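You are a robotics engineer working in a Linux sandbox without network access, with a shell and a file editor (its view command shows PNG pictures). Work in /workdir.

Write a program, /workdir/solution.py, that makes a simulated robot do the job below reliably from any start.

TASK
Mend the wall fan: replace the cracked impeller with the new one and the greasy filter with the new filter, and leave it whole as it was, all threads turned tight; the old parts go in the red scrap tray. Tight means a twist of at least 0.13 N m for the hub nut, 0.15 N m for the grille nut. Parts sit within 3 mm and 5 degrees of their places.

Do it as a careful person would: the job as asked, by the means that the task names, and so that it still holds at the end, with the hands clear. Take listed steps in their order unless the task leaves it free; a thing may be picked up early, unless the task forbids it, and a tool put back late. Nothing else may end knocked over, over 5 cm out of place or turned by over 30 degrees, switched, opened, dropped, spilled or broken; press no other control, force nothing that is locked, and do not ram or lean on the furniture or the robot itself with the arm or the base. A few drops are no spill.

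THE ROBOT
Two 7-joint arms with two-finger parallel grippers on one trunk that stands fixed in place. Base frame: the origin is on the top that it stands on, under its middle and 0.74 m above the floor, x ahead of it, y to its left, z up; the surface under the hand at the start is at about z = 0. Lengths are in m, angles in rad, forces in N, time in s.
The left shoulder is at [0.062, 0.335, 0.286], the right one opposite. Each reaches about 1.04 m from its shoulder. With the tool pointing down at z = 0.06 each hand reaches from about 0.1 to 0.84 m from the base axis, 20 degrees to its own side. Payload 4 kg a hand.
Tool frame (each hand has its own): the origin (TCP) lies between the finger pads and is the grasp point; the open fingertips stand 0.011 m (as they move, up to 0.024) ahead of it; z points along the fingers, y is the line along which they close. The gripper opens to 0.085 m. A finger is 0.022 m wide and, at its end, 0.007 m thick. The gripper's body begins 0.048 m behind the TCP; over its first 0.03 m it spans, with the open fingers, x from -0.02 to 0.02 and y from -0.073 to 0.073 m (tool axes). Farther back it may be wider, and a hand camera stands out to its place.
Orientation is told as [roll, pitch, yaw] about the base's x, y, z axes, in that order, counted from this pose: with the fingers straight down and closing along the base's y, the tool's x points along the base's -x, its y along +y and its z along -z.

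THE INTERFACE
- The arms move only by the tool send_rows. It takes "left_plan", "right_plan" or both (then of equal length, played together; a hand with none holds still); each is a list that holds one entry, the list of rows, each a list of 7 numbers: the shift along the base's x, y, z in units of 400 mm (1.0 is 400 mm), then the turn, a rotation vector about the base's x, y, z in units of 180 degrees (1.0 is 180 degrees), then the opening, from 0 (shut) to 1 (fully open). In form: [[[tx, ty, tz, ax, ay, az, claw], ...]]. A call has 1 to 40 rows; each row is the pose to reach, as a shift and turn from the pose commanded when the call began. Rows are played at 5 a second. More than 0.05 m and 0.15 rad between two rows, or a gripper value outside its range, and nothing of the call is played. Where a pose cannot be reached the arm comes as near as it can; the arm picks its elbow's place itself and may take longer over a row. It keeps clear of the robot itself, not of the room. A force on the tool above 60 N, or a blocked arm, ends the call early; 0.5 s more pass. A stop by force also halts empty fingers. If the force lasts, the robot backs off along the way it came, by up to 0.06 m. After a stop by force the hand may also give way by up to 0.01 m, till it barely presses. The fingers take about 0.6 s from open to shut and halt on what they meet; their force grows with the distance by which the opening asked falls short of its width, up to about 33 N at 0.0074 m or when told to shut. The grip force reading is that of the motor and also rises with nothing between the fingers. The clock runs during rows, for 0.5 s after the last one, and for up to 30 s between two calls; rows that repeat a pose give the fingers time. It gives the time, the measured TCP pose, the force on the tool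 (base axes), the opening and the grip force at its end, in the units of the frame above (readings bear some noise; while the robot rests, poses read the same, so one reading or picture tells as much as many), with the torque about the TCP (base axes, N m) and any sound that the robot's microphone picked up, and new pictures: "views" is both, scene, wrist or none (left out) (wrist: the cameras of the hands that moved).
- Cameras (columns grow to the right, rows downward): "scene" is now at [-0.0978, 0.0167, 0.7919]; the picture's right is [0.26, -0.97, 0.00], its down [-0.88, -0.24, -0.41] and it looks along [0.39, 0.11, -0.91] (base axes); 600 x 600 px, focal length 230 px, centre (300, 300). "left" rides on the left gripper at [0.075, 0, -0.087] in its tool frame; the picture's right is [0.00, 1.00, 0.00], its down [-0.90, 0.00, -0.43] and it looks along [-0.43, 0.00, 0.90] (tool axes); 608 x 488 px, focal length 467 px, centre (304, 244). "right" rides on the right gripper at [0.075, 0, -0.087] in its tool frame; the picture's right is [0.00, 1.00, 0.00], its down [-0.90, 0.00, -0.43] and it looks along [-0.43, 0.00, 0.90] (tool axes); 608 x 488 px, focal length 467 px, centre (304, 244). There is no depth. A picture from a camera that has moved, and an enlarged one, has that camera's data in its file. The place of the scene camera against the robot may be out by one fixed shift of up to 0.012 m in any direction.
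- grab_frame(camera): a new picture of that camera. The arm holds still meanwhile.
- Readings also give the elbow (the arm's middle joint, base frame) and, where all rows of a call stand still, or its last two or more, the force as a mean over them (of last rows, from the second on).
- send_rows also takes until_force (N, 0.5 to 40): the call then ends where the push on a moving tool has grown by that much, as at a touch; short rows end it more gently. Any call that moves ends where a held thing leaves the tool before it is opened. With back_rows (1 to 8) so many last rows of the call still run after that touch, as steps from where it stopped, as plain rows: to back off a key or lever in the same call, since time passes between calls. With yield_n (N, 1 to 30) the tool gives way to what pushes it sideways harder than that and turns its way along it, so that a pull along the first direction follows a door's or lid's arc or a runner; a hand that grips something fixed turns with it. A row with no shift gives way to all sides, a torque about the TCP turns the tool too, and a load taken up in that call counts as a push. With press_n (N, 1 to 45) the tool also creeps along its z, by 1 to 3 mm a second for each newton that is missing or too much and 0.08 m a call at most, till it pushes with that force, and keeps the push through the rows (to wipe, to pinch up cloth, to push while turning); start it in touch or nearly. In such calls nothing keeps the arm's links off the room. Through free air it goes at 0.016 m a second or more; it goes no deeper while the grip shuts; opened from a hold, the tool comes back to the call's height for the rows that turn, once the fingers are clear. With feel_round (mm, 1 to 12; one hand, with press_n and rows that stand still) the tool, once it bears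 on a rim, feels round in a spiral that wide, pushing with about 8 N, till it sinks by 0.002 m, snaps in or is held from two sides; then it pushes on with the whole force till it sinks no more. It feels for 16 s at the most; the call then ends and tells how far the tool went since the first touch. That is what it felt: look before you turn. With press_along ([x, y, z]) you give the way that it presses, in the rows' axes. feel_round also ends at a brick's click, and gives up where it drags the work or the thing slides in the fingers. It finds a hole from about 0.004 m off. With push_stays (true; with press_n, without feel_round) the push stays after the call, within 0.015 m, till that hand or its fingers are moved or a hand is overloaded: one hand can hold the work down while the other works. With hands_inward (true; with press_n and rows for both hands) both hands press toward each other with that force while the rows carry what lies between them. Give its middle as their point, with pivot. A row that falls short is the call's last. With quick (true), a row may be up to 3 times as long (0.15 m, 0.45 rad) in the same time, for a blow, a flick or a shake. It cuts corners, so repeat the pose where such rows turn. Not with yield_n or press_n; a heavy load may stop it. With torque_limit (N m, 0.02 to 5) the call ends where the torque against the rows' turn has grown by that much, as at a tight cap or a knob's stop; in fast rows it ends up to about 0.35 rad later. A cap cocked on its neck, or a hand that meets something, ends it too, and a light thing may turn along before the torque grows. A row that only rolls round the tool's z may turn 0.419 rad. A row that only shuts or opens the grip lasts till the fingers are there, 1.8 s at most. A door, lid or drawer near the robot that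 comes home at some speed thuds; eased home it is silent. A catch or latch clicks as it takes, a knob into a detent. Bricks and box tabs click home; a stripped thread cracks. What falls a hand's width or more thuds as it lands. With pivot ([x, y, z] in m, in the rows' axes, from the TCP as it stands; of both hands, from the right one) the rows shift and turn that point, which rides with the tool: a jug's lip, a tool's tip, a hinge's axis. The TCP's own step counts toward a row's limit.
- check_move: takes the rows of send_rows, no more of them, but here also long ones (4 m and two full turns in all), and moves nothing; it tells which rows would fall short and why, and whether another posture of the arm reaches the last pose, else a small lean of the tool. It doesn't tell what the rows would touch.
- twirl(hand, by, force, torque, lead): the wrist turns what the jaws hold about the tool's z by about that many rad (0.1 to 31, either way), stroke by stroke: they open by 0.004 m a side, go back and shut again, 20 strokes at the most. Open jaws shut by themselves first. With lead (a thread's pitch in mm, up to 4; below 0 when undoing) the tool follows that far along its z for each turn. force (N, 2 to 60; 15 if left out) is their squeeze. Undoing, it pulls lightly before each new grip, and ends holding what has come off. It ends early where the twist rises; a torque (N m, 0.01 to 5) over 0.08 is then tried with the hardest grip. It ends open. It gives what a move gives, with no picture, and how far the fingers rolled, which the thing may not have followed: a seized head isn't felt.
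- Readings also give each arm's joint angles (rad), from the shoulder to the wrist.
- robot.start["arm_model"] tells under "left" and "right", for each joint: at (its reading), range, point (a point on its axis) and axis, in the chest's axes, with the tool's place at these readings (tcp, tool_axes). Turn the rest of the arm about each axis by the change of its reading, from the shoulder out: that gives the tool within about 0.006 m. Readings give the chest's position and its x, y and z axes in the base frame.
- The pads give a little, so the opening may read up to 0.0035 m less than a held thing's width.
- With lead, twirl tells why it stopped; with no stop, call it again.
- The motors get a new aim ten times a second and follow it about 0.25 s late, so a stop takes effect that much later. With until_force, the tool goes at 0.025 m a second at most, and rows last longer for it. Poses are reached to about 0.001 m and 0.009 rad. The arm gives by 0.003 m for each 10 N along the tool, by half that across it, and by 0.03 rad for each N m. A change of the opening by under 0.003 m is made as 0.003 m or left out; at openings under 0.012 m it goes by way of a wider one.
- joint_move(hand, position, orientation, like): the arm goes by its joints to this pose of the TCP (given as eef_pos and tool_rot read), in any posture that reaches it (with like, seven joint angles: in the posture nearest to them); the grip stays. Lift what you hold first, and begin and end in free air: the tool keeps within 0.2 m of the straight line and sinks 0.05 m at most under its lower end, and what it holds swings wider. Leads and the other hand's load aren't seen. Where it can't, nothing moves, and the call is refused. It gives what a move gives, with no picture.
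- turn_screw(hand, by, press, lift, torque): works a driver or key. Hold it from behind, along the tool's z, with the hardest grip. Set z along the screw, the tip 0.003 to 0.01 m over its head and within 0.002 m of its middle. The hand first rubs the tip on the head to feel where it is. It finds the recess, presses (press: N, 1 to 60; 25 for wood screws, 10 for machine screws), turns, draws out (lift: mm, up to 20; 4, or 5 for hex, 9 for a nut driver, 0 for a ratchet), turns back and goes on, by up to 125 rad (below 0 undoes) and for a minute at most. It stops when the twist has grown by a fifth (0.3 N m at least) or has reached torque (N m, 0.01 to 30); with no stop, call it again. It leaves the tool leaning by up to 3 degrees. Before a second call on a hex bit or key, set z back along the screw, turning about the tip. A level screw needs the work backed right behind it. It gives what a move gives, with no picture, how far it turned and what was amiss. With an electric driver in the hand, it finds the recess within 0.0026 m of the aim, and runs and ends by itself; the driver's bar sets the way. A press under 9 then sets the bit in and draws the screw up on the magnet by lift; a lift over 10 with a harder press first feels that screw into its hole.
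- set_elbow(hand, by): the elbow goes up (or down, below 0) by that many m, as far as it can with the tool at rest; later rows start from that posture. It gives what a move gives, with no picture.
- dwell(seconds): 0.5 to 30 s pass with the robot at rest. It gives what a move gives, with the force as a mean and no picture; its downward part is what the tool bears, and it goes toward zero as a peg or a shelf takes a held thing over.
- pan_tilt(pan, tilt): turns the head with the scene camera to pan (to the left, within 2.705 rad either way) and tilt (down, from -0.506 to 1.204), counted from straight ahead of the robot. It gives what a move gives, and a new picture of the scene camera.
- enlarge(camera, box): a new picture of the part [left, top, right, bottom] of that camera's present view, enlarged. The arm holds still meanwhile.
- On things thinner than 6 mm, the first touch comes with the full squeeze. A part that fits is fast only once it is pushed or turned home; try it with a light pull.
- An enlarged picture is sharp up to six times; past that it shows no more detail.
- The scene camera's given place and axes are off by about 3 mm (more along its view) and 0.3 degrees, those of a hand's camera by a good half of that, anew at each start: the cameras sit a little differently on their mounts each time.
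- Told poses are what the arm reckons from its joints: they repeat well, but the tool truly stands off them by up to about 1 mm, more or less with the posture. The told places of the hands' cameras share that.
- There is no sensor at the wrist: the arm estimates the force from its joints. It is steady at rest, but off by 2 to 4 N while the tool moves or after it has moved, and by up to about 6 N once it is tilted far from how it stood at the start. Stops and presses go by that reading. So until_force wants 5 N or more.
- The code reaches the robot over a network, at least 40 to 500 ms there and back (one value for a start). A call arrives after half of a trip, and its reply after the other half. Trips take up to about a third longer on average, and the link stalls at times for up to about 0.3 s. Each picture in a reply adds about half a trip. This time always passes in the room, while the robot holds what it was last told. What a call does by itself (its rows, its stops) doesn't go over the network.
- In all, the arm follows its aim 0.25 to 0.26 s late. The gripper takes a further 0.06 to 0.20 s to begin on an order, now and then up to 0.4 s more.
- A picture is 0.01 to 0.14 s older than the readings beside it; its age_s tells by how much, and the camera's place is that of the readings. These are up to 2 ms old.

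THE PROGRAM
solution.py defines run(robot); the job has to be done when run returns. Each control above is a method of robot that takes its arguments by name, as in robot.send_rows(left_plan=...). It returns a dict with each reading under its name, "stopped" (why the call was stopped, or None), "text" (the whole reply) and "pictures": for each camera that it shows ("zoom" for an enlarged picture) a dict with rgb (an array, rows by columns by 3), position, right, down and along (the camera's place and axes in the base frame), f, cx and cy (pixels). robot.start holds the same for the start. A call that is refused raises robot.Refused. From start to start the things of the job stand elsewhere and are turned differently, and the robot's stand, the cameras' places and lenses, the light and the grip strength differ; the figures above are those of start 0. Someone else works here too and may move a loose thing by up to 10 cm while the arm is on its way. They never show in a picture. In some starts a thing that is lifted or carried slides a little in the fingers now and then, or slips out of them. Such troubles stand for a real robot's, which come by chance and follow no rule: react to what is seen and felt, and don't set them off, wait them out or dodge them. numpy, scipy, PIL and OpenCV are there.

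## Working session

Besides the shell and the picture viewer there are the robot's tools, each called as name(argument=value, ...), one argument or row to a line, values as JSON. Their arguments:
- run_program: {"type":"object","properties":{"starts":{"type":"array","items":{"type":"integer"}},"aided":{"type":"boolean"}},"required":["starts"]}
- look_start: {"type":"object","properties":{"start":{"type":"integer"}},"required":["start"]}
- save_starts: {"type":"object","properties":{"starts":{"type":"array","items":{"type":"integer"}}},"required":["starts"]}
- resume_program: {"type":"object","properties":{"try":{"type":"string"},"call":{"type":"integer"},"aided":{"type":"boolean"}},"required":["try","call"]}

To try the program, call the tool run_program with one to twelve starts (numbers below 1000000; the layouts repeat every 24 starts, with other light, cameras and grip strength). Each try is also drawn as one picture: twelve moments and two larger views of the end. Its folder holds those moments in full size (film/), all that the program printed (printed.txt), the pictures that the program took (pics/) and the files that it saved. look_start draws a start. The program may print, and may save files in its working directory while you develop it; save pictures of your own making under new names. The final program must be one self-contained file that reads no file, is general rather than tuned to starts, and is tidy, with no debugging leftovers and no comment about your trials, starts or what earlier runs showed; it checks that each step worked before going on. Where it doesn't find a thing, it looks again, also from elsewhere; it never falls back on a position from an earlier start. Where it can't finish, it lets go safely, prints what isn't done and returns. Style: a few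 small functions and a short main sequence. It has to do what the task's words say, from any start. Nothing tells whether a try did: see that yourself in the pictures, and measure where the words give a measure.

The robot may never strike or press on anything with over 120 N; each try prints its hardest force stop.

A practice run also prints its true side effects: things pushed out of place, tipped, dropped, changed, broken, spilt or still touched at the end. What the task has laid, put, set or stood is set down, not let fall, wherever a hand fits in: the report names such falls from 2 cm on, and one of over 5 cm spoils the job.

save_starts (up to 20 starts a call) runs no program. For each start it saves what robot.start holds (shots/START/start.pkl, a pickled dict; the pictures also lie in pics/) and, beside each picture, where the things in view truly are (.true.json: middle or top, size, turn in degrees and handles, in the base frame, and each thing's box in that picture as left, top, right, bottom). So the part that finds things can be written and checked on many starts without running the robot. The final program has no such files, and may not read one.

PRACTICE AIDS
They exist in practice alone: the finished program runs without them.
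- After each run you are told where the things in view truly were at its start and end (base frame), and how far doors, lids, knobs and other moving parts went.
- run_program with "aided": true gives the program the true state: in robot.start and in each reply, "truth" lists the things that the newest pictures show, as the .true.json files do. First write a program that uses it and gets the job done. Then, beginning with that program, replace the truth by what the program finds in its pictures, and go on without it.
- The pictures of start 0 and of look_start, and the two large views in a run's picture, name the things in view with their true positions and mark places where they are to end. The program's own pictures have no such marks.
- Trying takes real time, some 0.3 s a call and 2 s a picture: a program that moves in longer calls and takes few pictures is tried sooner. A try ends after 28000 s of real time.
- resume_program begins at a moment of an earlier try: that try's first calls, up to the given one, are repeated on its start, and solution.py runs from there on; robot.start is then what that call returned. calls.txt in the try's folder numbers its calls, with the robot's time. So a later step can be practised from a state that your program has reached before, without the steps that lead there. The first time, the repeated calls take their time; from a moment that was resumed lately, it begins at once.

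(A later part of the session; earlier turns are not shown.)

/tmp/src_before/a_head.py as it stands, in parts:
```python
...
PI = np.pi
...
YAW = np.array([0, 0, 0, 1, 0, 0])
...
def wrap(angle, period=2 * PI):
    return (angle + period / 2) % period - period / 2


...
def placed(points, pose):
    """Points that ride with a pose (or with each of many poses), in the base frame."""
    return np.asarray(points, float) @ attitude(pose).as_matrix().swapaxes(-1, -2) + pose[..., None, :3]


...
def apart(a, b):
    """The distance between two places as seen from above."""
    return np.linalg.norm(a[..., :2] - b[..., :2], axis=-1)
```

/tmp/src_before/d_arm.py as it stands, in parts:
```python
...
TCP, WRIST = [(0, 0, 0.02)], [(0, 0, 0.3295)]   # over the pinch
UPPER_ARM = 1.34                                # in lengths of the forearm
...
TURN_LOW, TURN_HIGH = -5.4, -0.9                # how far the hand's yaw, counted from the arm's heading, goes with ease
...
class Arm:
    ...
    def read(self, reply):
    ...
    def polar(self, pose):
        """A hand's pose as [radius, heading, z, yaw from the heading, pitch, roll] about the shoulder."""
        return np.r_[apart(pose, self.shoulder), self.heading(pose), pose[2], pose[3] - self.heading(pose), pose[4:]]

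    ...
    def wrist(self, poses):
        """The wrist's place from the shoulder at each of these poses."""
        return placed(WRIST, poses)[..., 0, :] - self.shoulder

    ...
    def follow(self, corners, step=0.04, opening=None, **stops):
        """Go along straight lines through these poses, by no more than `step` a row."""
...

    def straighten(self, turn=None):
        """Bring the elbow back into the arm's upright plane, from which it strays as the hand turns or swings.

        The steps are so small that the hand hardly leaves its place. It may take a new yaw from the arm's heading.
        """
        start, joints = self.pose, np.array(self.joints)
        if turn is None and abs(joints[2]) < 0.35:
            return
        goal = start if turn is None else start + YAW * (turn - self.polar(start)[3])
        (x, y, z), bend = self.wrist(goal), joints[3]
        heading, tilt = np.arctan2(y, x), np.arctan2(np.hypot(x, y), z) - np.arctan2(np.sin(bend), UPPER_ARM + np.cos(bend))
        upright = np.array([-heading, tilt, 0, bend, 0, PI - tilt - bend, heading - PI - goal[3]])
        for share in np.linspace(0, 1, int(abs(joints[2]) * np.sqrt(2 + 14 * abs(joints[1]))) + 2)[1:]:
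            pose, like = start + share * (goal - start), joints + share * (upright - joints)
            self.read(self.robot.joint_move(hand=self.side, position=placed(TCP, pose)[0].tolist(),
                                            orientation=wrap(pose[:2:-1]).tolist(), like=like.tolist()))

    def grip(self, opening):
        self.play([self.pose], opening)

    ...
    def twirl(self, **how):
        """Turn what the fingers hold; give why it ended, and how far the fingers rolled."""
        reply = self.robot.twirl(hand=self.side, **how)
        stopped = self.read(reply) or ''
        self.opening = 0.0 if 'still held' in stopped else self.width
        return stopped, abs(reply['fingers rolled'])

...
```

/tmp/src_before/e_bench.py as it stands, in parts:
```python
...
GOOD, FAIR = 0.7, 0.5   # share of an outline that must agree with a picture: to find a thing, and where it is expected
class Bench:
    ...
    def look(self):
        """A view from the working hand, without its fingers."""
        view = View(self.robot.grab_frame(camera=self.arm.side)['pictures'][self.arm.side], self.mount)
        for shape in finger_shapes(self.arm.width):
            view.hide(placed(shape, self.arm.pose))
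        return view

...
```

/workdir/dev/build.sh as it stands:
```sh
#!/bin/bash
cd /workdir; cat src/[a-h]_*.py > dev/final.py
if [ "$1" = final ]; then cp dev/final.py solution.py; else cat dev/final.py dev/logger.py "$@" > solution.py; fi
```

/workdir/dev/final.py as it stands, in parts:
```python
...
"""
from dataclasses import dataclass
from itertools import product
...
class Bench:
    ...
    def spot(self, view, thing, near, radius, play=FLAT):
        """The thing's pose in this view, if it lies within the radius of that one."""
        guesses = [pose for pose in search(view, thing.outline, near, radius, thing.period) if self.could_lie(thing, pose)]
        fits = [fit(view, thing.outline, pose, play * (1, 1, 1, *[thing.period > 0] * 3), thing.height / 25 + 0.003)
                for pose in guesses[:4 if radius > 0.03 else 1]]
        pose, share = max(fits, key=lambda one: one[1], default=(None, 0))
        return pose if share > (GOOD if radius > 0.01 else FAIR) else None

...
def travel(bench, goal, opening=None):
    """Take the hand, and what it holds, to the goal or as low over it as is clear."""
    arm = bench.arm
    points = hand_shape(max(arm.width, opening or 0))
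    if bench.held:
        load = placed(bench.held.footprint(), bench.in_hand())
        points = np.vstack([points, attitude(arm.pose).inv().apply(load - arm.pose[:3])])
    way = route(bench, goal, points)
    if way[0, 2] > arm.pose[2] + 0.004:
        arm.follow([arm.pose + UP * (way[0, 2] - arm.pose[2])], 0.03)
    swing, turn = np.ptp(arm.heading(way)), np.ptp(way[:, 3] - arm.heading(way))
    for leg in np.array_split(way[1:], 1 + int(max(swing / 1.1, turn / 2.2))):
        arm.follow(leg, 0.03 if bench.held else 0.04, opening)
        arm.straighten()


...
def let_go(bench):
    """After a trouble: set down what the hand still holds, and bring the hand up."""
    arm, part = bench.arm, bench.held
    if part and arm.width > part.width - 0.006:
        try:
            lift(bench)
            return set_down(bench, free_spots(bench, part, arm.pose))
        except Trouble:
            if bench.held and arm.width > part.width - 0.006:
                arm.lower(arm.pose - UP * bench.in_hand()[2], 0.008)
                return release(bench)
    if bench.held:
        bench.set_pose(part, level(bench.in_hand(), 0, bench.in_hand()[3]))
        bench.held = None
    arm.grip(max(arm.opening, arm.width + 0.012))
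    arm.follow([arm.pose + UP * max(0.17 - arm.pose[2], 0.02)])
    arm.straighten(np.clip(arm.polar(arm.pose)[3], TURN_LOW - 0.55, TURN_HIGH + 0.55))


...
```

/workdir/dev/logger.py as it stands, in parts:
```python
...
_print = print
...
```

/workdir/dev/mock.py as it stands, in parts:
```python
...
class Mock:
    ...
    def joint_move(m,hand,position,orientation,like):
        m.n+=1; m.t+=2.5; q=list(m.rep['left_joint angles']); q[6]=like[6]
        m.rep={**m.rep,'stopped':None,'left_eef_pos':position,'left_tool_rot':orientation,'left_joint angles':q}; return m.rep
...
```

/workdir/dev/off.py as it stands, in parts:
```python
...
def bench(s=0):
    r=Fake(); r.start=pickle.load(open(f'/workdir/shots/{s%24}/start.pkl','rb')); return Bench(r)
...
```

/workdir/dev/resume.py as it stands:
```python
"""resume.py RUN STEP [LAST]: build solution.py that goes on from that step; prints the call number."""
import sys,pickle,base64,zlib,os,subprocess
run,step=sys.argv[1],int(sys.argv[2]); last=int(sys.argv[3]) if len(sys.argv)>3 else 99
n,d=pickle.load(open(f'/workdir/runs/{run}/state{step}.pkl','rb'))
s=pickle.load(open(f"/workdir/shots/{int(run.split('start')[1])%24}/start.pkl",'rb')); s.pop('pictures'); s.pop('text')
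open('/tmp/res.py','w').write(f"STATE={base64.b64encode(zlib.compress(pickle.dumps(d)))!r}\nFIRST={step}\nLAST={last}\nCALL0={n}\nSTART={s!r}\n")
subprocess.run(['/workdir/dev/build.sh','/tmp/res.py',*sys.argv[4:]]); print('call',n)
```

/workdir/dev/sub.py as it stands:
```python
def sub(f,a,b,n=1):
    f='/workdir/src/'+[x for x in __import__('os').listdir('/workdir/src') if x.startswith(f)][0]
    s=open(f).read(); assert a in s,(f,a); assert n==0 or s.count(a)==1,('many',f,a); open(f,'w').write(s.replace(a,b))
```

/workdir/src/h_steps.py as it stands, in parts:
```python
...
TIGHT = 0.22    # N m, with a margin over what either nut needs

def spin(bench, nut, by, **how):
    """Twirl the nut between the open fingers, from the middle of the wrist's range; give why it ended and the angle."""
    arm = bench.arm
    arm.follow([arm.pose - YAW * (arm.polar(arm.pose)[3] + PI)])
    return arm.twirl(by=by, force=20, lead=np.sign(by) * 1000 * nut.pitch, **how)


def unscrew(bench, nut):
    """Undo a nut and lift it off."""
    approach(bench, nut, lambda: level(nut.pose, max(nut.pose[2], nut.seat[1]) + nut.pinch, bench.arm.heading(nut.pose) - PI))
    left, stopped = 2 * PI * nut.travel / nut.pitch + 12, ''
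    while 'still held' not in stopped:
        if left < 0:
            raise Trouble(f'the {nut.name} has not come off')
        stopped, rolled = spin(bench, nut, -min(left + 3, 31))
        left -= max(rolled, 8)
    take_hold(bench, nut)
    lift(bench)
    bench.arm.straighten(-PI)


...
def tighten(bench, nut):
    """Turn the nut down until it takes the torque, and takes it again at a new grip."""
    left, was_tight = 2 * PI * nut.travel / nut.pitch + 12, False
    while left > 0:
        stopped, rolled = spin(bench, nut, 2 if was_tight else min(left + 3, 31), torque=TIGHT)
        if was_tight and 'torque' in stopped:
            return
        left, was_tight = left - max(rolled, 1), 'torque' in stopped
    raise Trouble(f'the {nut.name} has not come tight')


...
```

```bash
cd /workdir && python3 - <<'EOF'
import sys; sys.path.insert(0,'dev')
from sub import sub
s=open('src/d_arm.py').read()
a=s.index("    def straighten("); b=s.index("    def grip(")
s=s[:a]+'''    def unwind(self):
        """Roll the hand to the middle of its range."""
        self.follow([self.pose - YAW * (self.polar(self.pose)[3] + PI)])

    def straighten(self):
        """Bring the elbow back into the arm's upright plane, from which it strays as the hand turns or swings.

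        The steps are so small that the hand hardly leaves its place.
        """
        pose, joints = self.pose, np.array(self.joints)
        if abs(joints[2]) < 0.35:
            return
        (x, y, z), bend = self.wrist(pose), joints[3]
        heading, tilt = np.arctan2(y, x), np.arctan2(np.hypot(x, y), z) - np.arctan2(np.sin(bend), UPPER_ARM + np.cos(bend))
        upright = np.array([-heading, tilt, 0, bend, 0, PI - tilt - bend, heading - PI - pose[3]])
        with suppress(self.robot.Refused):
            for like in np.linspace(joints, upright, int(abs(joints[2]) * np.sqrt(2 + 14 * abs(joints[1]))) + 2)[1:]:
                self.read(self.robot.joint_move(hand=self.side, position=placed(TCP, pose)[0].tolist(),
                                                orientation=wrap(pose[:2:-1]).tolist(), like=like.tolist()))

'''+s[b:]
s=s.replace('''        """Turn what the fingers hold; give why it ended, and how far the fingers rolled."""
        reply =''','''        """Turn what is between the fingers; give why it ended, and how far the fingers rolled."""
        self.unwind()
        reply =''')
open('src/d_arm.py','w').write(s)
sub('a','from dataclasses import','from contextlib import suppress\nfrom dataclasses import')
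sub('g',"    arm.straighten(np.clip(arm.polar(arm.pose)[3], TURN_LOW - 0.55, TURN_HIGH + 0.55))\n","    arm.straighten()\n")
s=open('src/h_steps.py').read()
a=s.index("def spin("); b=s.index("def unscrew(")
s=s[:a]+s[b:]
s=s.replace("spin(bench, nut, -min(left + 3, 31))","bench.arm.twirl(by=-min(left + 3, 31), force=20, lead=-1000 * nut.pitch)")
s=s.replace("        stopped, rolled = spin(bench, nut, 2 if was_tight else min(left + 3, 31), torque=TIGHT)\n","        by = 2 if was_tight else min(left + 3, 31)\n        stopped, rolled = bench.arm.twirl(by=by, force=15, torque=TIGHT, lead=1000 * nut.pitch)\n")
s=s.replace("straighten(-PI)","straighten()")
open('src/h_steps.py','w').write(s)
sub('e',"""        return pose if share > (GOOD if radius > 0.01 else FAIR) else None""","""        expected = pose is not None and thing.pose is not None and np.linalg.norm(pose[:3] - thing.pose[:3]) < 0.01
        return pose if share > (FAIR if expected else GOOD) else None""")
EOF
grep -n "sits_right" -A8 src/h_steps.py | head -12; grep -h "sits_right" -B1 runs/026*/log.txt | grep -E "nut|sits" | cut -c1-200
```

```text
72:def sits_right(bench, part):
73-    """Look whether a part lies in its place in the fan."""
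74-    view = bench.look()
75-    bench.see(view, bench.fan, bench.fan.pose, 0.02)
76-    seat = bench.seat_of(part)
77-    pose = bench.spot(view, part, seat, 0.008, LOOSE * (0.05, 0.05, 1, 1, 1, 1) if part.pitch else LOOSE)
78-    return pose is not None and np.linalg.norm(pose[:3] - seat[:3]) < 0.0028 and abs(pose[4:]).max() < 0.05
79-
80-
--
195:    if not sits_right(bench, part):
196-        raise Trouble(f'the {part.name} does not sit right')
[ 287  700.1] < sits_right True 0.2s
[ 330  862.7] < spot hub nut z0.052 r0.008 [1.0] (257.3 111.6 51.7 | 1.530 0.000 0.000) ERR (0.3 0.6 -0.3) yaw -0.0 tilt 0 0.0s
[ 330  862.7] < sits_right True 0.1s
[ 349  893.6] < sits_right True 0.2s
[ 371  931.6] < sits_right True 0.5s
[ 507 1423.1] < spot grille nut z0.099 r0.008 [0.97] (250.3 37.3 99.3 | 1.500 0.000 0.000) ERR (0.3 0.3 0.3) yaw -0.0 tilt 0 0.0s
[ 507 1423.1] < sits_right True 0.3s
[ 278  619.2] < sits_right True 0.2s
[ 333  791.6] < spot hub nut z0.052 r0.008 [0.97] (316.4 274.3 52.1 | 1.416 0.000 0.000) ERR (0.4 -0.7 0.1) yaw -0.0 tilt 0 0.0s
[ 333  791.6] < sits_right True 0.1s
[ 377  856.7] < sits_right True 0.2s
[ 398  892.7] < sits_right True 0.5s
[ 447 1032.8] < spot grille nut z0.099 r0.008 [0.96] (306.0 200.3 99.0 | 1.425 0.000 0.000) ERR (0.0 -0.7 -0.0) yaw 0.0 tilt 0 0.0s
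[ 447 1032.8] < sits_right True 0.2s
[ 493 1181.3] < spot grille nut z0.099 r0.008 [1.0] (326.6 344.2 99.3 | 1.416 0.000 0.000) ERR (0.6 -0.8 0.3) yaw 0.0 tilt 0 0.0s
[ 493 1181.3] < sits_right True 0.3s
[ 292  682.1] < sits_right True 0.2s
[ 333  832.0] < spot hub nut z0.052 r0.008 [1.0] (209.3 50.1 52.5 | -1.066 0.000 0.000) ERR (0.3 -0.9 0.5) yaw 0.0 tilt 0 0.0s
[ 333  832.0] < sits_right True 0.1s
[ 369  881.8] < sits_right True 0.3s
[ 392  921.6] < sits_right True 0.4s
[ 440 1070.0] < spot grille nut z0.099 r0.008 [0.97] (174.3 116.2 98.6 | -1.072 0.000 0.000) ERR (0.3 -0.8 -0.4) yaw -0.0 tilt 0 0.0s
[ 440 1070.0] < sits_right True 0.2s
[ 487 1216.3] < spot grille nut z0.099 r0.008 [0.94] (245.3 -15.4 98.9 | -1.071 0.000 0.000) ERR (0.3 -0.4 -0.1) yaw 0.0 tilt 0 0.0s
[ 487 1216.3] < sits_right True 0.2s
[ 307  720.9] < sits_right True 0.2s
[ 351  875.3] < spot hub nut z0.052 r0.008 [1.0] (450.5 348.2 53.1 | -1.493 0.000 0.000) ERR (0.5 0.2 1.1) yaw -0.0 tilt 0 0.0s
[ 351  875.3] < sits_right True 0.1s
[ 380  921.6] < sits_right True 0.2s
[ 401  957.3] < sits_right True 0.4s
[ 529 1402.5] < spot grille nut z0.099 r0.008 [0.94] (444.3 423.1 99.4 | -1.492 0.000 0.000) ERR (0.3 0.1 0.4) yaw 0.0 tilt 0 0.0s
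[ 529 1402.5] < sits_right True 0.3s
[ 577 1558.3] < spot grille nut z0.099 r0.008 [0.97] (456.5 275.6 99.3 | -1.490 0.000 0.000) ERR (0.5 -0.4 0.3) yaw 0.0 tilt 0 0.0s
[ 577 1558.3] < sits_right True 0.3s
[ 301  674.0] < sits_right True 0.2s
[ 349  850.2] < spot hub nut z0.052 r0.008 [1.0] (301.5 213.7 52.0 | 0.599 0.000 0.000) ERR (0.5 -1.3 -0.0) yaw -0.0 tilt 0 0.0s
[ 349  850.2] < sits_right True 0.1s
[ 368  878.1] < sits_right True 0.3s
[ 411  940.2] < sits_right True 0.4s
[ 464 1093.0] < spot grille nut z0.099 r0.008 [0.97] (240.6 171.3 98.9 | 0.599 0.000 0.000) ERR (-0.4 -0.7 -0.1) yaw -0.0 tilt 0 0.0s
[ 464 1093.0] < sits_right True 0.2s
[ 510 1236.1] < spot grille nut z0.099 r0.008 [0.94] (363.5 253.7 98.8 | 0.588 0.000 0.000) ERR (0.5 -0.3 -0.2) yaw 0.0 tilt 0 0.0s
[ 510 1236.1] < sits_right True 0.3s
```

```bash
cd /workdir && python3 - <<'EOF'
import sys; sys.path.insert(0,'dev')
from sub import sub
sub('h',"""    return pose is not None and np.linalg.norm(pose[:3] - seat[:3]) < 0.0028 and abs(pose[4:]).max() < 0.05""",
"""    within = 0.0018 if part.pitch else 0.0028
    return pose is not None and np.linalg.norm(pose[:3] - seat[:3]) < within and abs(pose[4:]).max() < 0.05""")
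EOF
cat > /tmp/tight.py <<'EOF'
TRIES=2
def report(bench, what):
    bench.look()
    ts = {t['name']: t for t in SPY.truth if 'centre' in t and apart(np.array(t['centre']), bench.arm.pose) < 0.1 and ('nut' not in t['name'] or apart(np.array(t['centre']), bench.arm.pose) < 0.02)}
    _print(what, [(n[:8], t['yaw'], t['centre'][2]) for n, t in ts.items() if 'nut' in n or 'housing' in n])
def tighten(bench, nut):
    arm = bench.arm
    for k in range(4):
        st, r = arm.twirl(by=31, force=15, torque=0.07, lead=1000*nut.pitch); report(bench, f'0.07 {st[:40]} {r}')
        if st and (k>1 or r<10): break
    for tq in (0.07, 0.13, 0.13, 0.17, 0.22, 0.22, 0.22, 0.3, 0.3, 0.45):
        st, r = arm.twirl(by=2, force=15, torque=tq, lead=1000*nut.pitch); report(bench, f'{tq} {st[:40]} {r}')
EOF
dev/build.sh final; python3 dev/mock.py 3 | tail -3; python3 dev/resume.py 026_start15 10 13 /tmp/tight.py
```

```text
start 3 The fan is mended.
   calls 293 t 598 cpu 7 moved [ 0.14  0.16  0.   -1.68  0.    0.  ]
call 278
```

resume_program(
  try="026_start15",
  call=278,
  aided=true,
)

```text
start 15: the program ran to its end; ended at 1422 s after 210 calls; force stops 0; side effects: none; picture: runs/027_start15/film.png
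truly, at the start (base frame, m): fan housing middle [0.301, 0.288, 0.055], turned -95.0 degrees; new impeller middle [0.162, -0.027, 0.012], turned -98.0 degrees; new filter middle [0.079, 0.143, 0.011], turned 70.0 degrees; fan grille middle [0.301, 0.288, 0.097], turned -95.0 degrees; grille nut middle [0.308, 0.362, 0.107], turned -95.0 degrees; grille nut middle [0.295, 0.214, 0.107], turned -95.0 degrees; greasy filter middle [0.301, 0.288, 0.083], turned -95.0 degrees; red scrap tray top [0.566, 0.481, 0.004], turned -135.0 degrees; leaflet middle [0.574, 0.13, 0.133], turned -146.0 degrees; red scrap tray middle [0.566, 0.481, 0.013], turned -135.0 degrees
truly, at the end (base frame, m): fan housing middle [0.316, 0.274, 0.055], turned -96.0 degrees; new filter middle [0.315, 0.274, 0.083], turned -96.0 degrees; fan grille middle [0.315, 0.274, 0.097], turned -96.0 degrees; grille nut middle [0.24, 0.095, 0.008], turned -16.0 degrees; grille nut middle [0.308, 0.2, 0.107], turned -145.0 degrees; cracked impeller middle [0.603, 0.532, 0.016], turned -61.0 degrees; greasy filter middle [0.522, 0.435, 0.015], turned -45.0 degrees; red scrap tray top [0.566, 0.481, 0.004], turned -135.0 degrees; leaflet middle [0.574, 0.13, 0.133], turned -146.0 degrees; red scrap tray middle [0.566, 0.481, 0.013], turned -135.0 degrees
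nut', -76.0, 0.061)]
0.07 the twist at the wrist rose to the torqu 0.035 [('fan hous', -95.0, 0.055), ('hub nut', -80.0, 0.061)]
0.07 the twist at the wrist rose to the torqu 0.017 [('fan hous', -95.0, 0.055), ('hub nut', -83.0, 0.061)]
0.13 the twist at the wrist rose to the torqu 0.0 [('fan hous', -95.0, 0.055), ('hub nut', -86.0, 0.061)]
0.13 the twist at the wrist rose to the torqu 0.0 [('fan hous', -95.0, 0.055), ('hub nut', -91.0, 0.061)]
0.17 the twist at the wrist rose to the torqu 0.0 [('fan hous', -95.0, 0.055), ('hub nut', -92.0, 0.061)]
0.22 the twist at the wrist rose to the torqu 0.017 [('fan hous', -95.0, 0.055), ('hub nut', -92.0, 0.061)]
0.22 the twist at the wrist rose to the torqu 0.017 [('fan hous', -95.0, 0.055), ('hub nut', -92.0, 0.061)]
0.22 the twist at the wrist rose to the torqu 0.0 [('fan hous', -95.0, 0.055), ('hub nut', -92.0, 0.061)]
0.3 the twist at the wrist rose to the torqu 0.017 [('fan hous', -95.0, 0.055), ('hub nut', -92.0, 0.061)]
0.3 the twist at the wrist rose to the torqu 0.017 [('fan hous', -95.0, 0.055), ('hub nut', -93.0, 0.061)]
0.45  2.007 [('fan hous', -95.0, 0.055), ('hub nut', -93.0, 0.061)]
0.07  13.788 [('fan hous', -95.0, 0.055), ('grille n', -86.0, 0.11)]
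0.07  16.93 [('fan hous', -95.0, 0.055), ('grille n', 25.0, 0.107)]
0.07 the twist at the wrist rose to the torqu 2.077 [('fan hous', -95.0, 0.055), ('grille n', -121.0, 0.107)]
0.07 the twist at the wrist rose to the torqu 0.017 [('fan hous', -96.0, 0.055), ('grille n', -124.0, 0.107)]
0.13 the twist at the wrist rose to the torqu 0.017 [('fan hous', -96.0, 0.055), ('grille n', -137.0, 0.107)]
0.13 the twist at the wrist rose to the torqu 0.0 [('fan hous', -96.0, 0.055), ('grille n', -130.0, 0.107)]
0.17 the twist at the wrist rose to the torqu 0.017 [('fan hous', -96.0, 0.055), ('grille n', -131.0, 0.107)]
0.22 the twist at the wrist rose to the torqu 0.035 [('fan hous', -96.0, 0.055), ('grille n', -130.0, 0.107)]
0.22 the twist at the wrist rose to the torqu 0.035 [('fan hous', -96.0, 0.055), ('grille n', -130.0, 0.107)]
0.22 the twist at the wrist rose to the torqu 0.175 [('fan hous', -96.0, 0.055), ('grille n', -138.0, 0.107)]
0.3 the twist at the wrist rose to the torqu 0.14 [('fan hous', -96.0, 0.055), ('grille n', -138.0, 0.107)]
0.3 the twist at the wrist rose to the torqu 0.436 [('fan hous', -96.0, 0.055), ('grille n', -141.0, 0.107)]
0.45  2.007 [('fan hous', -96.0, 0.055), ('grille n', -145.0, 0.107)]
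[488 1422s step 16] The fan is mended.
```

```bash
cd /workdir && dev/build.sh /tmp/few.py && cat /tmp/few.py
```

```text
TRIES=3
```

run_program(
  starts=[0,1,2,3,4,5,6,8,9,10,11,12],
  aided=true,
)

```text
start 0: the program ran to its end; ended at 1756 s after 408 calls; force stops 0; side effects: none; picture: runs/028_start0/film.png
truly, at the start (base frame, m): fan housing middle [0.141, 0.17, 0.055], turned -90.0 degrees; new impeller middle [0.252, -0.064, 0.012], turned -11.0 degrees; new filter middle [0.376, -0.226, 0.011], turned 70.0 degrees; fan grille middle [0.141, 0.17, 0.097], turned -90.0 degrees; grille nut middle [0.141, 0.244, 0.107], turned -90.0 degrees; grille nut middle [0.14, 0.096, 0.107], turned -90.0 degrees; greasy filter middle [0.141, 0.17, 0.083], turned -90.0 degrees; red scrap tray top [0.26, 0.44, 0.004], turned -90.0 degrees; red scrap tray middle [0.26, 0.44, 0.013], turned -90.0 degrees; leaflet middle [0.545, 0.185, 0.133], turned -89.0 degrees
truly, at the end (base frame, m): fan housing middle [0.141, 0.171, 0.055], turned -90.0 degrees; new filter middle [0.141, 0.171, 0.083], turned 90.0 degrees; fan grille middle [0.141, 0.171, 0.097], turned -90.0 degrees; grille nut middle [0.142, 0.245, 0.107], turned -127.0 degrees; grille nut middle [0.141, 0.097, 0.107], turned 21.0 degrees; cracked impeller middle [0.27, 0.375, 0.016], turned -84.0 degrees; greasy filter middle [0.26, 0.504, 0.015], turned 0.0 degrees; red scrap tray top [0.26, 0.44, 0.004], turned -90.0 degrees
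[406 1756s step 16] The fan is mended.

start 1: the program ran to its end; ended at 1729 s after 419 calls; force stops 0; side effects: none; picture: runs/028_start1/film.png
truly, at the start (base frame, m): fan housing middle [0.109, 0.158, 0.055], turned -93.0 degrees; new impeller middle [0.278, -0.009, 0.012], turned 96.0 degrees; new filter middle [0.218, -0.251, 0.011], turned -133.0 degrees; fan grille middle [0.109, 0.158, 0.097], turned -93.0 degrees; grille nut middle [0.113, 0.232, 0.107], turned -93.0 degrees; grille nut middle [0.106, 0.084, 0.107], turned -93.0 degrees; greasy filter middle [0.109, 0.158, 0.083], turned -93.0 degrees; red scrap tray top [0.26, 0.44, 0.004], turned -90.0 degrees; leaflet middle [0.503, 0.169, 0.133], turned -92.0 degrees; red scrap tray middle [0.26, 0.44, 0.013], turned -90.0 degrees
truly, at the end (base frame, m): fan housing middle [0.109, 0.161, 0.055], turned -93.0 degrees; new filter middle [0.11, 0.161, 0.083], turned -92.0 degrees; fan grille middle [0.109, 0.161, 0.097], turned -92.0 degrees; grille nut middle [0.113, 0.235, 0.107], turned -105.0 degrees; grille nut middle [0.106, 0.087, 0.107], turned 45.0 degrees; cracked impeller middle [0.261, 0.376, 0.016], turned -45.0 degrees; greasy filter middle [0.26, 0.505, 0.015], turned 0.0 degrees; red scrap tray top [0.26, 0.44, 0.004], turned -90.0 degrees
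[418 1729s step 16] The fan is mended.

start 2: the program ran to its end; ended at 1743 s after 405 calls; force stops 0; side effects: none; picture: runs/028_start2/film.png
truly, at the start (base frame, m): fan housing middle [0.287, 0.478, 0.055], turned -126.0 degrees; new impeller middle [0.374, 0.281, 0.012], turned -76.0 degrees; new filter middle [0.248, 0.046, 0.011], turned -160.0 degrees; fan grille middle [0.287, 0.478, 0.097], turned -126.0 degrees; grille nut middle [0.331, 0.538, 0.107], turned -126.0 degrees; grille nut middle [0.244, 0.418, 0.107], turned -126.0 degrees; greasy filter middle [0.287, 0.478, 0.083], turned -126.0 degrees; red scrap tray top [0.566, 0.481, 0.004], turned -135.0 degrees; leaflet middle [0.6, 0.217, 0.133], turned -135.0 degrees; red scrap tray middle [0.566, 0.481, 0.013], turned -135.0 degrees
truly, at the end (base frame, m): fan housing middle [0.287, 0.478, 0.055], turned -126.0 degrees; new filter middle [0.288, 0.477, 0.083], turned -127.0 degrees; fan grille middle [0.287, 0.478, 0.097], turned -126.0 degrees; grille nut middle [0.331, 0.538, 0.107], turned -42.0 degrees; grille nut middle [0.243, 0.419, 0.107], turned 162.0 degrees; cracked impeller middle [0.605, 0.53, 0.016], turned -94.0 degrees; greasy filter middle [0.521, 0.435, 0.015], turned -135.0 degrees; red scrap tray top [0.566, 0.481, 0.004], turned -135.0 degrees
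[404 1743s step 16] The fan is mended.

start 3: the program ran to its end; ended at 1729 s after 403 calls; force stops 0; side effects: none; picture: runs/028_start3/film.png
truly, at the start (base frame, m): fan housing middle [0.141, 0.156, 0.055], turned -96.0 degrees; new impeller middle [0.337, 0.191, 0.012], turned 75.0 degrees; new filter middle [0.254, -0.167, 0.011], turned -129.0 degrees; fan grille middle [0.141, 0.156, 0.097], turned -96.0 degrees; grille nut middle [0.148, 0.23, 0.107], turned -96.0 degrees; grille nut middle [0.133, 0.083, 0.107], turned -96.0 degrees; greasy filter middle [0.141, 0.156, 0.083], turned -96.0 degrees; red scrap tray top [0.26, 0.44, 0.004], turned -90.0 degrees; leaflet middle [0.541, 0.167, 0.133], turned -88.0 degrees; red scrap tray middle [0.26, 0.44, 0.013], turned -90.0 degrees
truly, at the end (base frame, m): fan housing middle [0.143, 0.154, 0.055], turned -96.0 degrees; new filter middle [0.143, 0.154, 0.083], turned -95.0 degrees; fan grille middle [0.143, 0.155, 0.097], turned -96.0 degrees; grille nut middle [0.15, 0.228, 0.107], turned -81.0 degrees; grille nut middle [0.135, 0.081, 0.107], turned -122.0 degrees; cracked impeller middle [0.261, 0.377, 0.016], turned -2.0 degrees; greasy filter middle [0.26, 0.504, 0.015], turned 0.0 degrees; red scrap tray top [0.26, 0.44, 0.004], turned -90.0 degrees
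[403 1729s step 16] The fan is mended.

start 4: the program ran to its end; ended at 1677 s after 403 calls; force stops 0; side effects: none; picture: runs/028_start4/film.png
truly, at the start (base frame, m): fan housing middle [0.132, 0.147, 0.055], turned -98.0 degrees; new impeller middle [0.223, -0.151, 0.012], turned -8.0 degrees; new filter middle [0.269, -0.321, 0.011], turned -80.0 degrees; fan grille middle [0.132, 0.147, 0.097], turned -98.0 degrees; grille nut middle [0.142, 0.22, 0.107], turned -98.0 degrees; grille nut middle [0.121, 0.074, 0.107], turned -98.0 degrees; greasy filter middle [0.132, 0.147, 0.083], turned -98.0 degrees; red scrap tray top [0.26, 0.44, 0.004], turned -90.0 degrees; leaflet middle [0.534, 0.046, 0.133], turned -94.0 degrees; red scrap tray middle [0.26, 0.44, 0.013], turned -90.0 degrees
truly, at the end (base frame, m): fan housing middle [0.131, 0.146, 0.055], turned -99.0 degrees; new filter middle [0.13, 0.147, 0.083], turned -99.0 degrees; fan grille middle [0.13, 0.147, 0.097], turned -99.0 degrees; grille nut middle [0.142, 0.219, 0.107], turned 97.0 degrees; grille nut middle [0.119, 0.073, 0.107], turned -43.0 degrees; cracked impeller middle [0.26, 0.375, 0.016], turned -26.0 degrees; greasy filter middle [0.259, 0.503, 0.015], turned 0.0 degrees; red scrap tray top [0.26, 0.44, 0.004], turned -90.0 degrees
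[403 1677s step 16] The fan is mended.

start 5: the program ran to its end; ended at 1710 s after 407 calls; force stops 0; side effects: none; picture: runs/028_start5/film.png
truly, at the start (base frame, m): fan housing middle [0.289, 0.338, 0.055], turned -163.0 degrees; new impeller middle [0.099, 0.145, 0.012], turned -150.0 degrees; new filter middle [0.198, -0.076, 0.011], turned -2.0 degrees; fan grille middle [0.289, 0.338, 0.097], turned -163.0 degrees; grille nut middle [0.36, 0.359, 0.107], turned -163.0 degrees; grille nut middle [0.218, 0.316, 0.107], turned -163.0 degrees; greasy filter middle [0.289, 0.338, 0.083], turned -163.0 degrees; red scrap tray top [0.566, 0.481, 0.004], turned -135.0 degrees; leaflet middle [0.534, 0.092, 0.133], turned -134.0 degrees; red scrap tray middle [0.566, 0.481, 0.013], turned -135.0 degrees
truly, at the end (base frame, m): fan housing middle [0.287, 0.34, 0.055], turned -163.0 degrees; new filter middle [0.287, 0.339, 0.083], turned 17.0 degrees; fan grille middle [0.287, 0.34, 0.097], turned -163.0 degrees; grille nut middle [0.357, 0.362, 0.107], turned 15.0 degrees; grille nut middle [0.216, 0.319, 0.107], turned 55.0 degrees; cracked impeller middle [0.611, 0.524, 0.016], turned -96.0 degrees; greasy filter middle [0.521, 0.435, 0.015], turned -135.0 degrees; red scrap tray top [0.566, 0.481, 0.004], turned -135.0 degrees
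[406 1710s step 16] The fan is mended.

start 6: the program ran to its end; ended at 1834 s after 435 calls; force stops 0; side effects: none; picture: runs/028_start6/film.png
truly, at the start (base frame, m): fan housing middle [0.263, 0.208, 0.055], turned -170.0 degrees; new impeller middle [-0.093, 0.104, 0.012], turned 46.0 degrees; new filter middle [0.123, -0.135, 0.011], turned 30.0 degrees; fan grille middle [0.263, 0.208, 0.097], turned -170.0 degrees; grille nut middle [0.336, 0.221, 0.107], turned -170.0 degrees; grille nut middle [0.19, 0.195, 0.107], turned -170.0 degrees; greasy filter middle [0.263, 0.208, 0.083], turned -170.0 degrees; red scrap tray top [0.495, 0.41, 0.004], turned -135.0 degrees; leaflet middle [0.468, 0.023, 0.133], turned -127.0 degrees; red scrap tray middle [0.495, 0.41, 0.013], turned -135.0 degrees
truly, at the end (base frame, m): fan housing middle [0.282, 0.203, 0.055], turned -150.0 degrees; new filter middle [0.281, 0.203, 0.083], turned 30.0 degrees; fan grille middle [0.282, 0.202, 0.097], turned -150.0 degrees; grille nut middle [0.346, 0.24, 0.107], turned 144.0 degrees; grille nut middle [0.218, 0.165, 0.107], turned 167.0 degrees; cracked impeller middle [0.542, 0.452, 0.016], turned -77.0 degrees; greasy filter middle [0.451, 0.364, 0.015], turned -135.0 degrees; red scrap tray top [0.495, 0.41, 0.004], turned -135.0 degrees
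[155 678s step 6] Trouble: stopped in row 12 (left hand): the held thing left the tool; the commanded pose is now the measured o
[425 1817s step 15] Trouble: stopped in row 3 (left hand): the held thing left the tool; the commanded pose is now the measured on
[433 1834s step 16] The fan is mended.

start 8: the program ran to its end; ended at 375 s after 112 calls; force stops 2, the hardest at 60 N; side effects: none; picture: runs/028_start8/film.png
truly, at the start (base frame, m): fan housing middle [0.272, 0.275, 0.055], turned -65.0 degrees; new impeller middle [0.129, 0.068, 0.012], turned -99.0 degrees; new filter middle [0.114, -0.093, 0.011], turned 178.0 degrees; fan grille middle [0.272, 0.275, 0.097], turned -65.0 degrees; grille nut middle [0.24, 0.342, 0.107], turned -65.0 degrees; grille nut middle [0.304, 0.208, 0.107], turned -65.0 degrees; greasy filter middle [0.272, 0.275, 0.083], turned -65.0 degrees; red scrap tray top [0.26, 0.54, 0.004], turned -90.0 degrees; leaflet middle [0.512, 0.252, 0.133], turned -87.0 degrees; red scrap tray middle [0.26, 0.54, 0.013], turned -90.0 degrees
truly, at the end (base frame, m): 
[73 309s step 3] Trouble: the arm fell short of a pose
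[100 354s step 3] Trouble: stopped in row 13 (left hand): the force on the tool passed its limit at 60 N (the readings are from 
[103 358s step 3] Trouble: stopped in row 3 (left hand): the force on the tool passed its limit at 60 N (the readings are from a
[104 361s step 4] Trouble: stopped in row 7 (left hand): the held thing left the tool; the commanded pose is now the measured on
[112 375s step 4] Not done: take off the first grille nut; take off the second grille nut; take off the grille; scrap the greasy

start 9: the program ran to its end; ended at 1813 s after 450 calls; force stops 1, the hardest at 60 N; side effects: none; picture: runs/028_start9/film.png
truly, at the start (base frame, m): fan housing middle [0.268, 0.265, 0.055], turned -71.0 degrees; new impeller middle [0.231, 0.034, 0.012], turned -16.0 degrees; new filter middle [0.191, -0.143, 0.011], turned 36.0 degrees; fan grille middle [0.268, 0.265, 0.097], turned -71.0 degrees; grille nut middle [0.245, 0.335, 0.107], turned -71.0 degrees; grille nut middle [0.292, 0.195, 0.107], turned -71.0 degrees; greasy filter middle [0.268, 0.265, 0.083], turned -71.0 degrees; red scrap tray top [0.26, 0.54, 0.004], turned -90.0 degrees; leaflet middle [0.525, 0.209, 0.133], turned -81.0 degrees; red scrap tray middle [0.26, 0.54, 0.013], turned -90.0 degrees
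truly, at the end (base frame, m): fan housing middle [0.268, 0.264, 0.055], turned -71.0 degrees; new filter middle [0.267, 0.265, 0.083], turned 109.0 degrees; fan grille middle [0.269, 0.265, 0.097], turned -71.0 degrees; grille nut middle [0.245, 0.335, 0.107], turned -126.0 degrees; grille nut middle [0.292, 0.194, 0.107], turned -162.0 degrees; cracked impeller middle [0.261, 0.606, 0.016], turned -2.0 degrees; greasy filter middle [0.259, 0.478, 0.015], turned 0.0 degrees; red scrap tray top [0.26, 0.54, 0.004], turned -90.0 degrees
[131 570s step 4] Trouble: something is in the way of the grille nut
[166 623s step 5] Trouble: stopped in row 18 (left hand): the force on the tool passed its limit at 60 N (the readings are from 
[448 1813s step 16] The fan is mended.

start 10: the program ran to its end; ended at 1707 s after 437 calls; force stops 0; side effects: none; picture: runs/028_start10/film.png
truly, at the start (base frame, m): fan housing middle [0.292, 0.315, 0.055], turned -114.0 degrees; new impeller middle [0.148, 0.183, 0.012], turned 158.0 degrees; new filter middle [0.174, -0.132, 0.011], turned 174.0 degrees; fan grille middle [0.292, 0.315, 0.097], turned -114.0 degrees; grille nut middle [0.322, 0.382, 0.107], turned -114.0 degrees; grille nut middle [0.263, 0.247, 0.107], turned -114.0 degrees; greasy filter middle [0.292, 0.315, 0.083], turned -114.0 degrees; red scrap tray top [0.566, 0.481, 0.004], turned -135.0 degrees; leaflet middle [0.563, 0.189, 0.133], turned -135.0 degrees; red scrap tray middle [0.566, 0.481, 0.013], turned -135.0 degrees
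truly, at the end (base frame, m): fan housing middle [0.293, 0.314, 0.055], turned -114.0 degrees; new filter middle [0.293, 0.315, 0.083], turned -114.0 degrees; fan grille middle [0.294, 0.314, 0.097], turned -114.0 degrees; grille nut middle [0.323, 0.382, 0.107], turned 176.0 degrees; grille nut middle [0.263, 0.246, 0.107], turned -178.0 degrees; cracked impeller middle [0.604, 0.531, 0.016], turned -87.0 degrees; greasy filter middle [0.521, 0.435, 0.015], turned -135.0 degrees; red scrap tray top [0.566, 0.481, 0.004], turned -135.0 degrees
[437 1707s step 16] The fan is mended.

start 11: the program ran to its end; ended at 1914 s after 442 calls; force stops 0; side effects: none; picture: runs/028_start11/film.png
truly, at the start (base frame, m): fan housing middle [0.318, 0.285, 0.055], turned -82.0 degrees; new impeller middle [0.094, 0.193, 0.012], turned -38.0 degrees; new filter middle [0.213, -0.13, 0.011], turned -143.0 degrees; fan grille middle [0.318, 0.285, 0.097], turned -82.0 degrees; grille nut middle [0.307, 0.358, 0.107], turned -82.0 degrees; grille nut middle [0.328, 0.211, 0.107], turned -82.0 degrees; greasy filter middle [0.318, 0.285, 0.083], turned -82.0 degrees; red scrap tray top [0.566, 0.481, 0.004], turned -135.0 degrees; leaflet middle [0.521, 0.08, 0.133], turned -145.0 degrees; red scrap tray middle [0.566, 0.481, 0.013], turned -135.0 degrees
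truly, at the end (base frame, m): fan housing middle [0.314, 0.284, 0.055], turned -83.0 degrees; new filter middle [0.314, 0.285, 0.083], turned -84.0 degrees; fan grille middle [0.314, 0.284, 0.097], turned -83.0 degrees; grille nut middle [0.306, 0.357, 0.107], turned -95.0 degrees; grille nut middle [0.323, 0.21, 0.107], turned -177.0 degrees; cracked impeller middle [0.6, 0.534, 0.016], turned -36.0 degrees; greasy filter middle [0.522, 0.437, 0.015], turned -45.0 degrees; red scrap tray top [0.555, 0.488, 0.004], turned -134.0 degrees
[204 939s step 8] Trouble: something is in the way of the cracked impeller
[230 984s step 8] Trouble: something is in the way of the cracked impeller
[441 1913s step 16] The fan is mended.

start 12: the program ran to its end; ended at 1712 s after 436 calls; force stops 0; side effects: none; picture: runs/028_start12/film.png
truly, at the start (base frame, m): fan housing middle [0.275, 0.365, 0.055], turned -119.0 degrees; new impeller middle [0.131, 0.198, 0.012], turned 79.0 degrees; new filter middle [0.167, 0.014, 0.011], turned -135.0 degrees; fan grille middle [0.275, 0.365, 0.097], turned -119.0 degrees; grille nut middle [0.311, 0.429, 0.107], turned -119.0 degrees; grille nut middle [0.239, 0.3, 0.107], turned -119.0 degrees; greasy filter middle [0.275, 0.365, 0.083], turned -119.0 degrees; red scrap tray top [0.566, 0.481, 0.004], turned -135.0 degrees; leaflet middle [0.598, 0.123, 0.133], turned -135.0 degrees; red scrap tray middle [0.566, 0.481, 0.013], turned -135.0 degrees
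truly, at the end (base frame, m): fan housing middle [0.276, 0.364, 0.055], turned -119.0 degrees; new filter middle [0.276, 0.364, 0.083], turned -119.0 degrees; fan grille middle [0.275, 0.365, 0.097], turned -119.0 degrees; grille nut middle [0.312, 0.429, 0.107], turned -173.0 degrees; grille nut middle [0.24, 0.299, 0.107], turned 170.0 degrees; cracked impeller middle [0.604, 0.531, 0.016], turned -95.0 degrees; greasy filter middle [0.521, 0.435, 0.015], turned -135.0 degrees; red scrap tray top [0.566, 0.481, 0.004], turned -135.0 degrees
[335 1210s step 12] Trouble: stopped in row 6 (left hand): the held thing left the tool; the commanded pose is now the measured on
[436 1712s step 16] The fan is mended.
```

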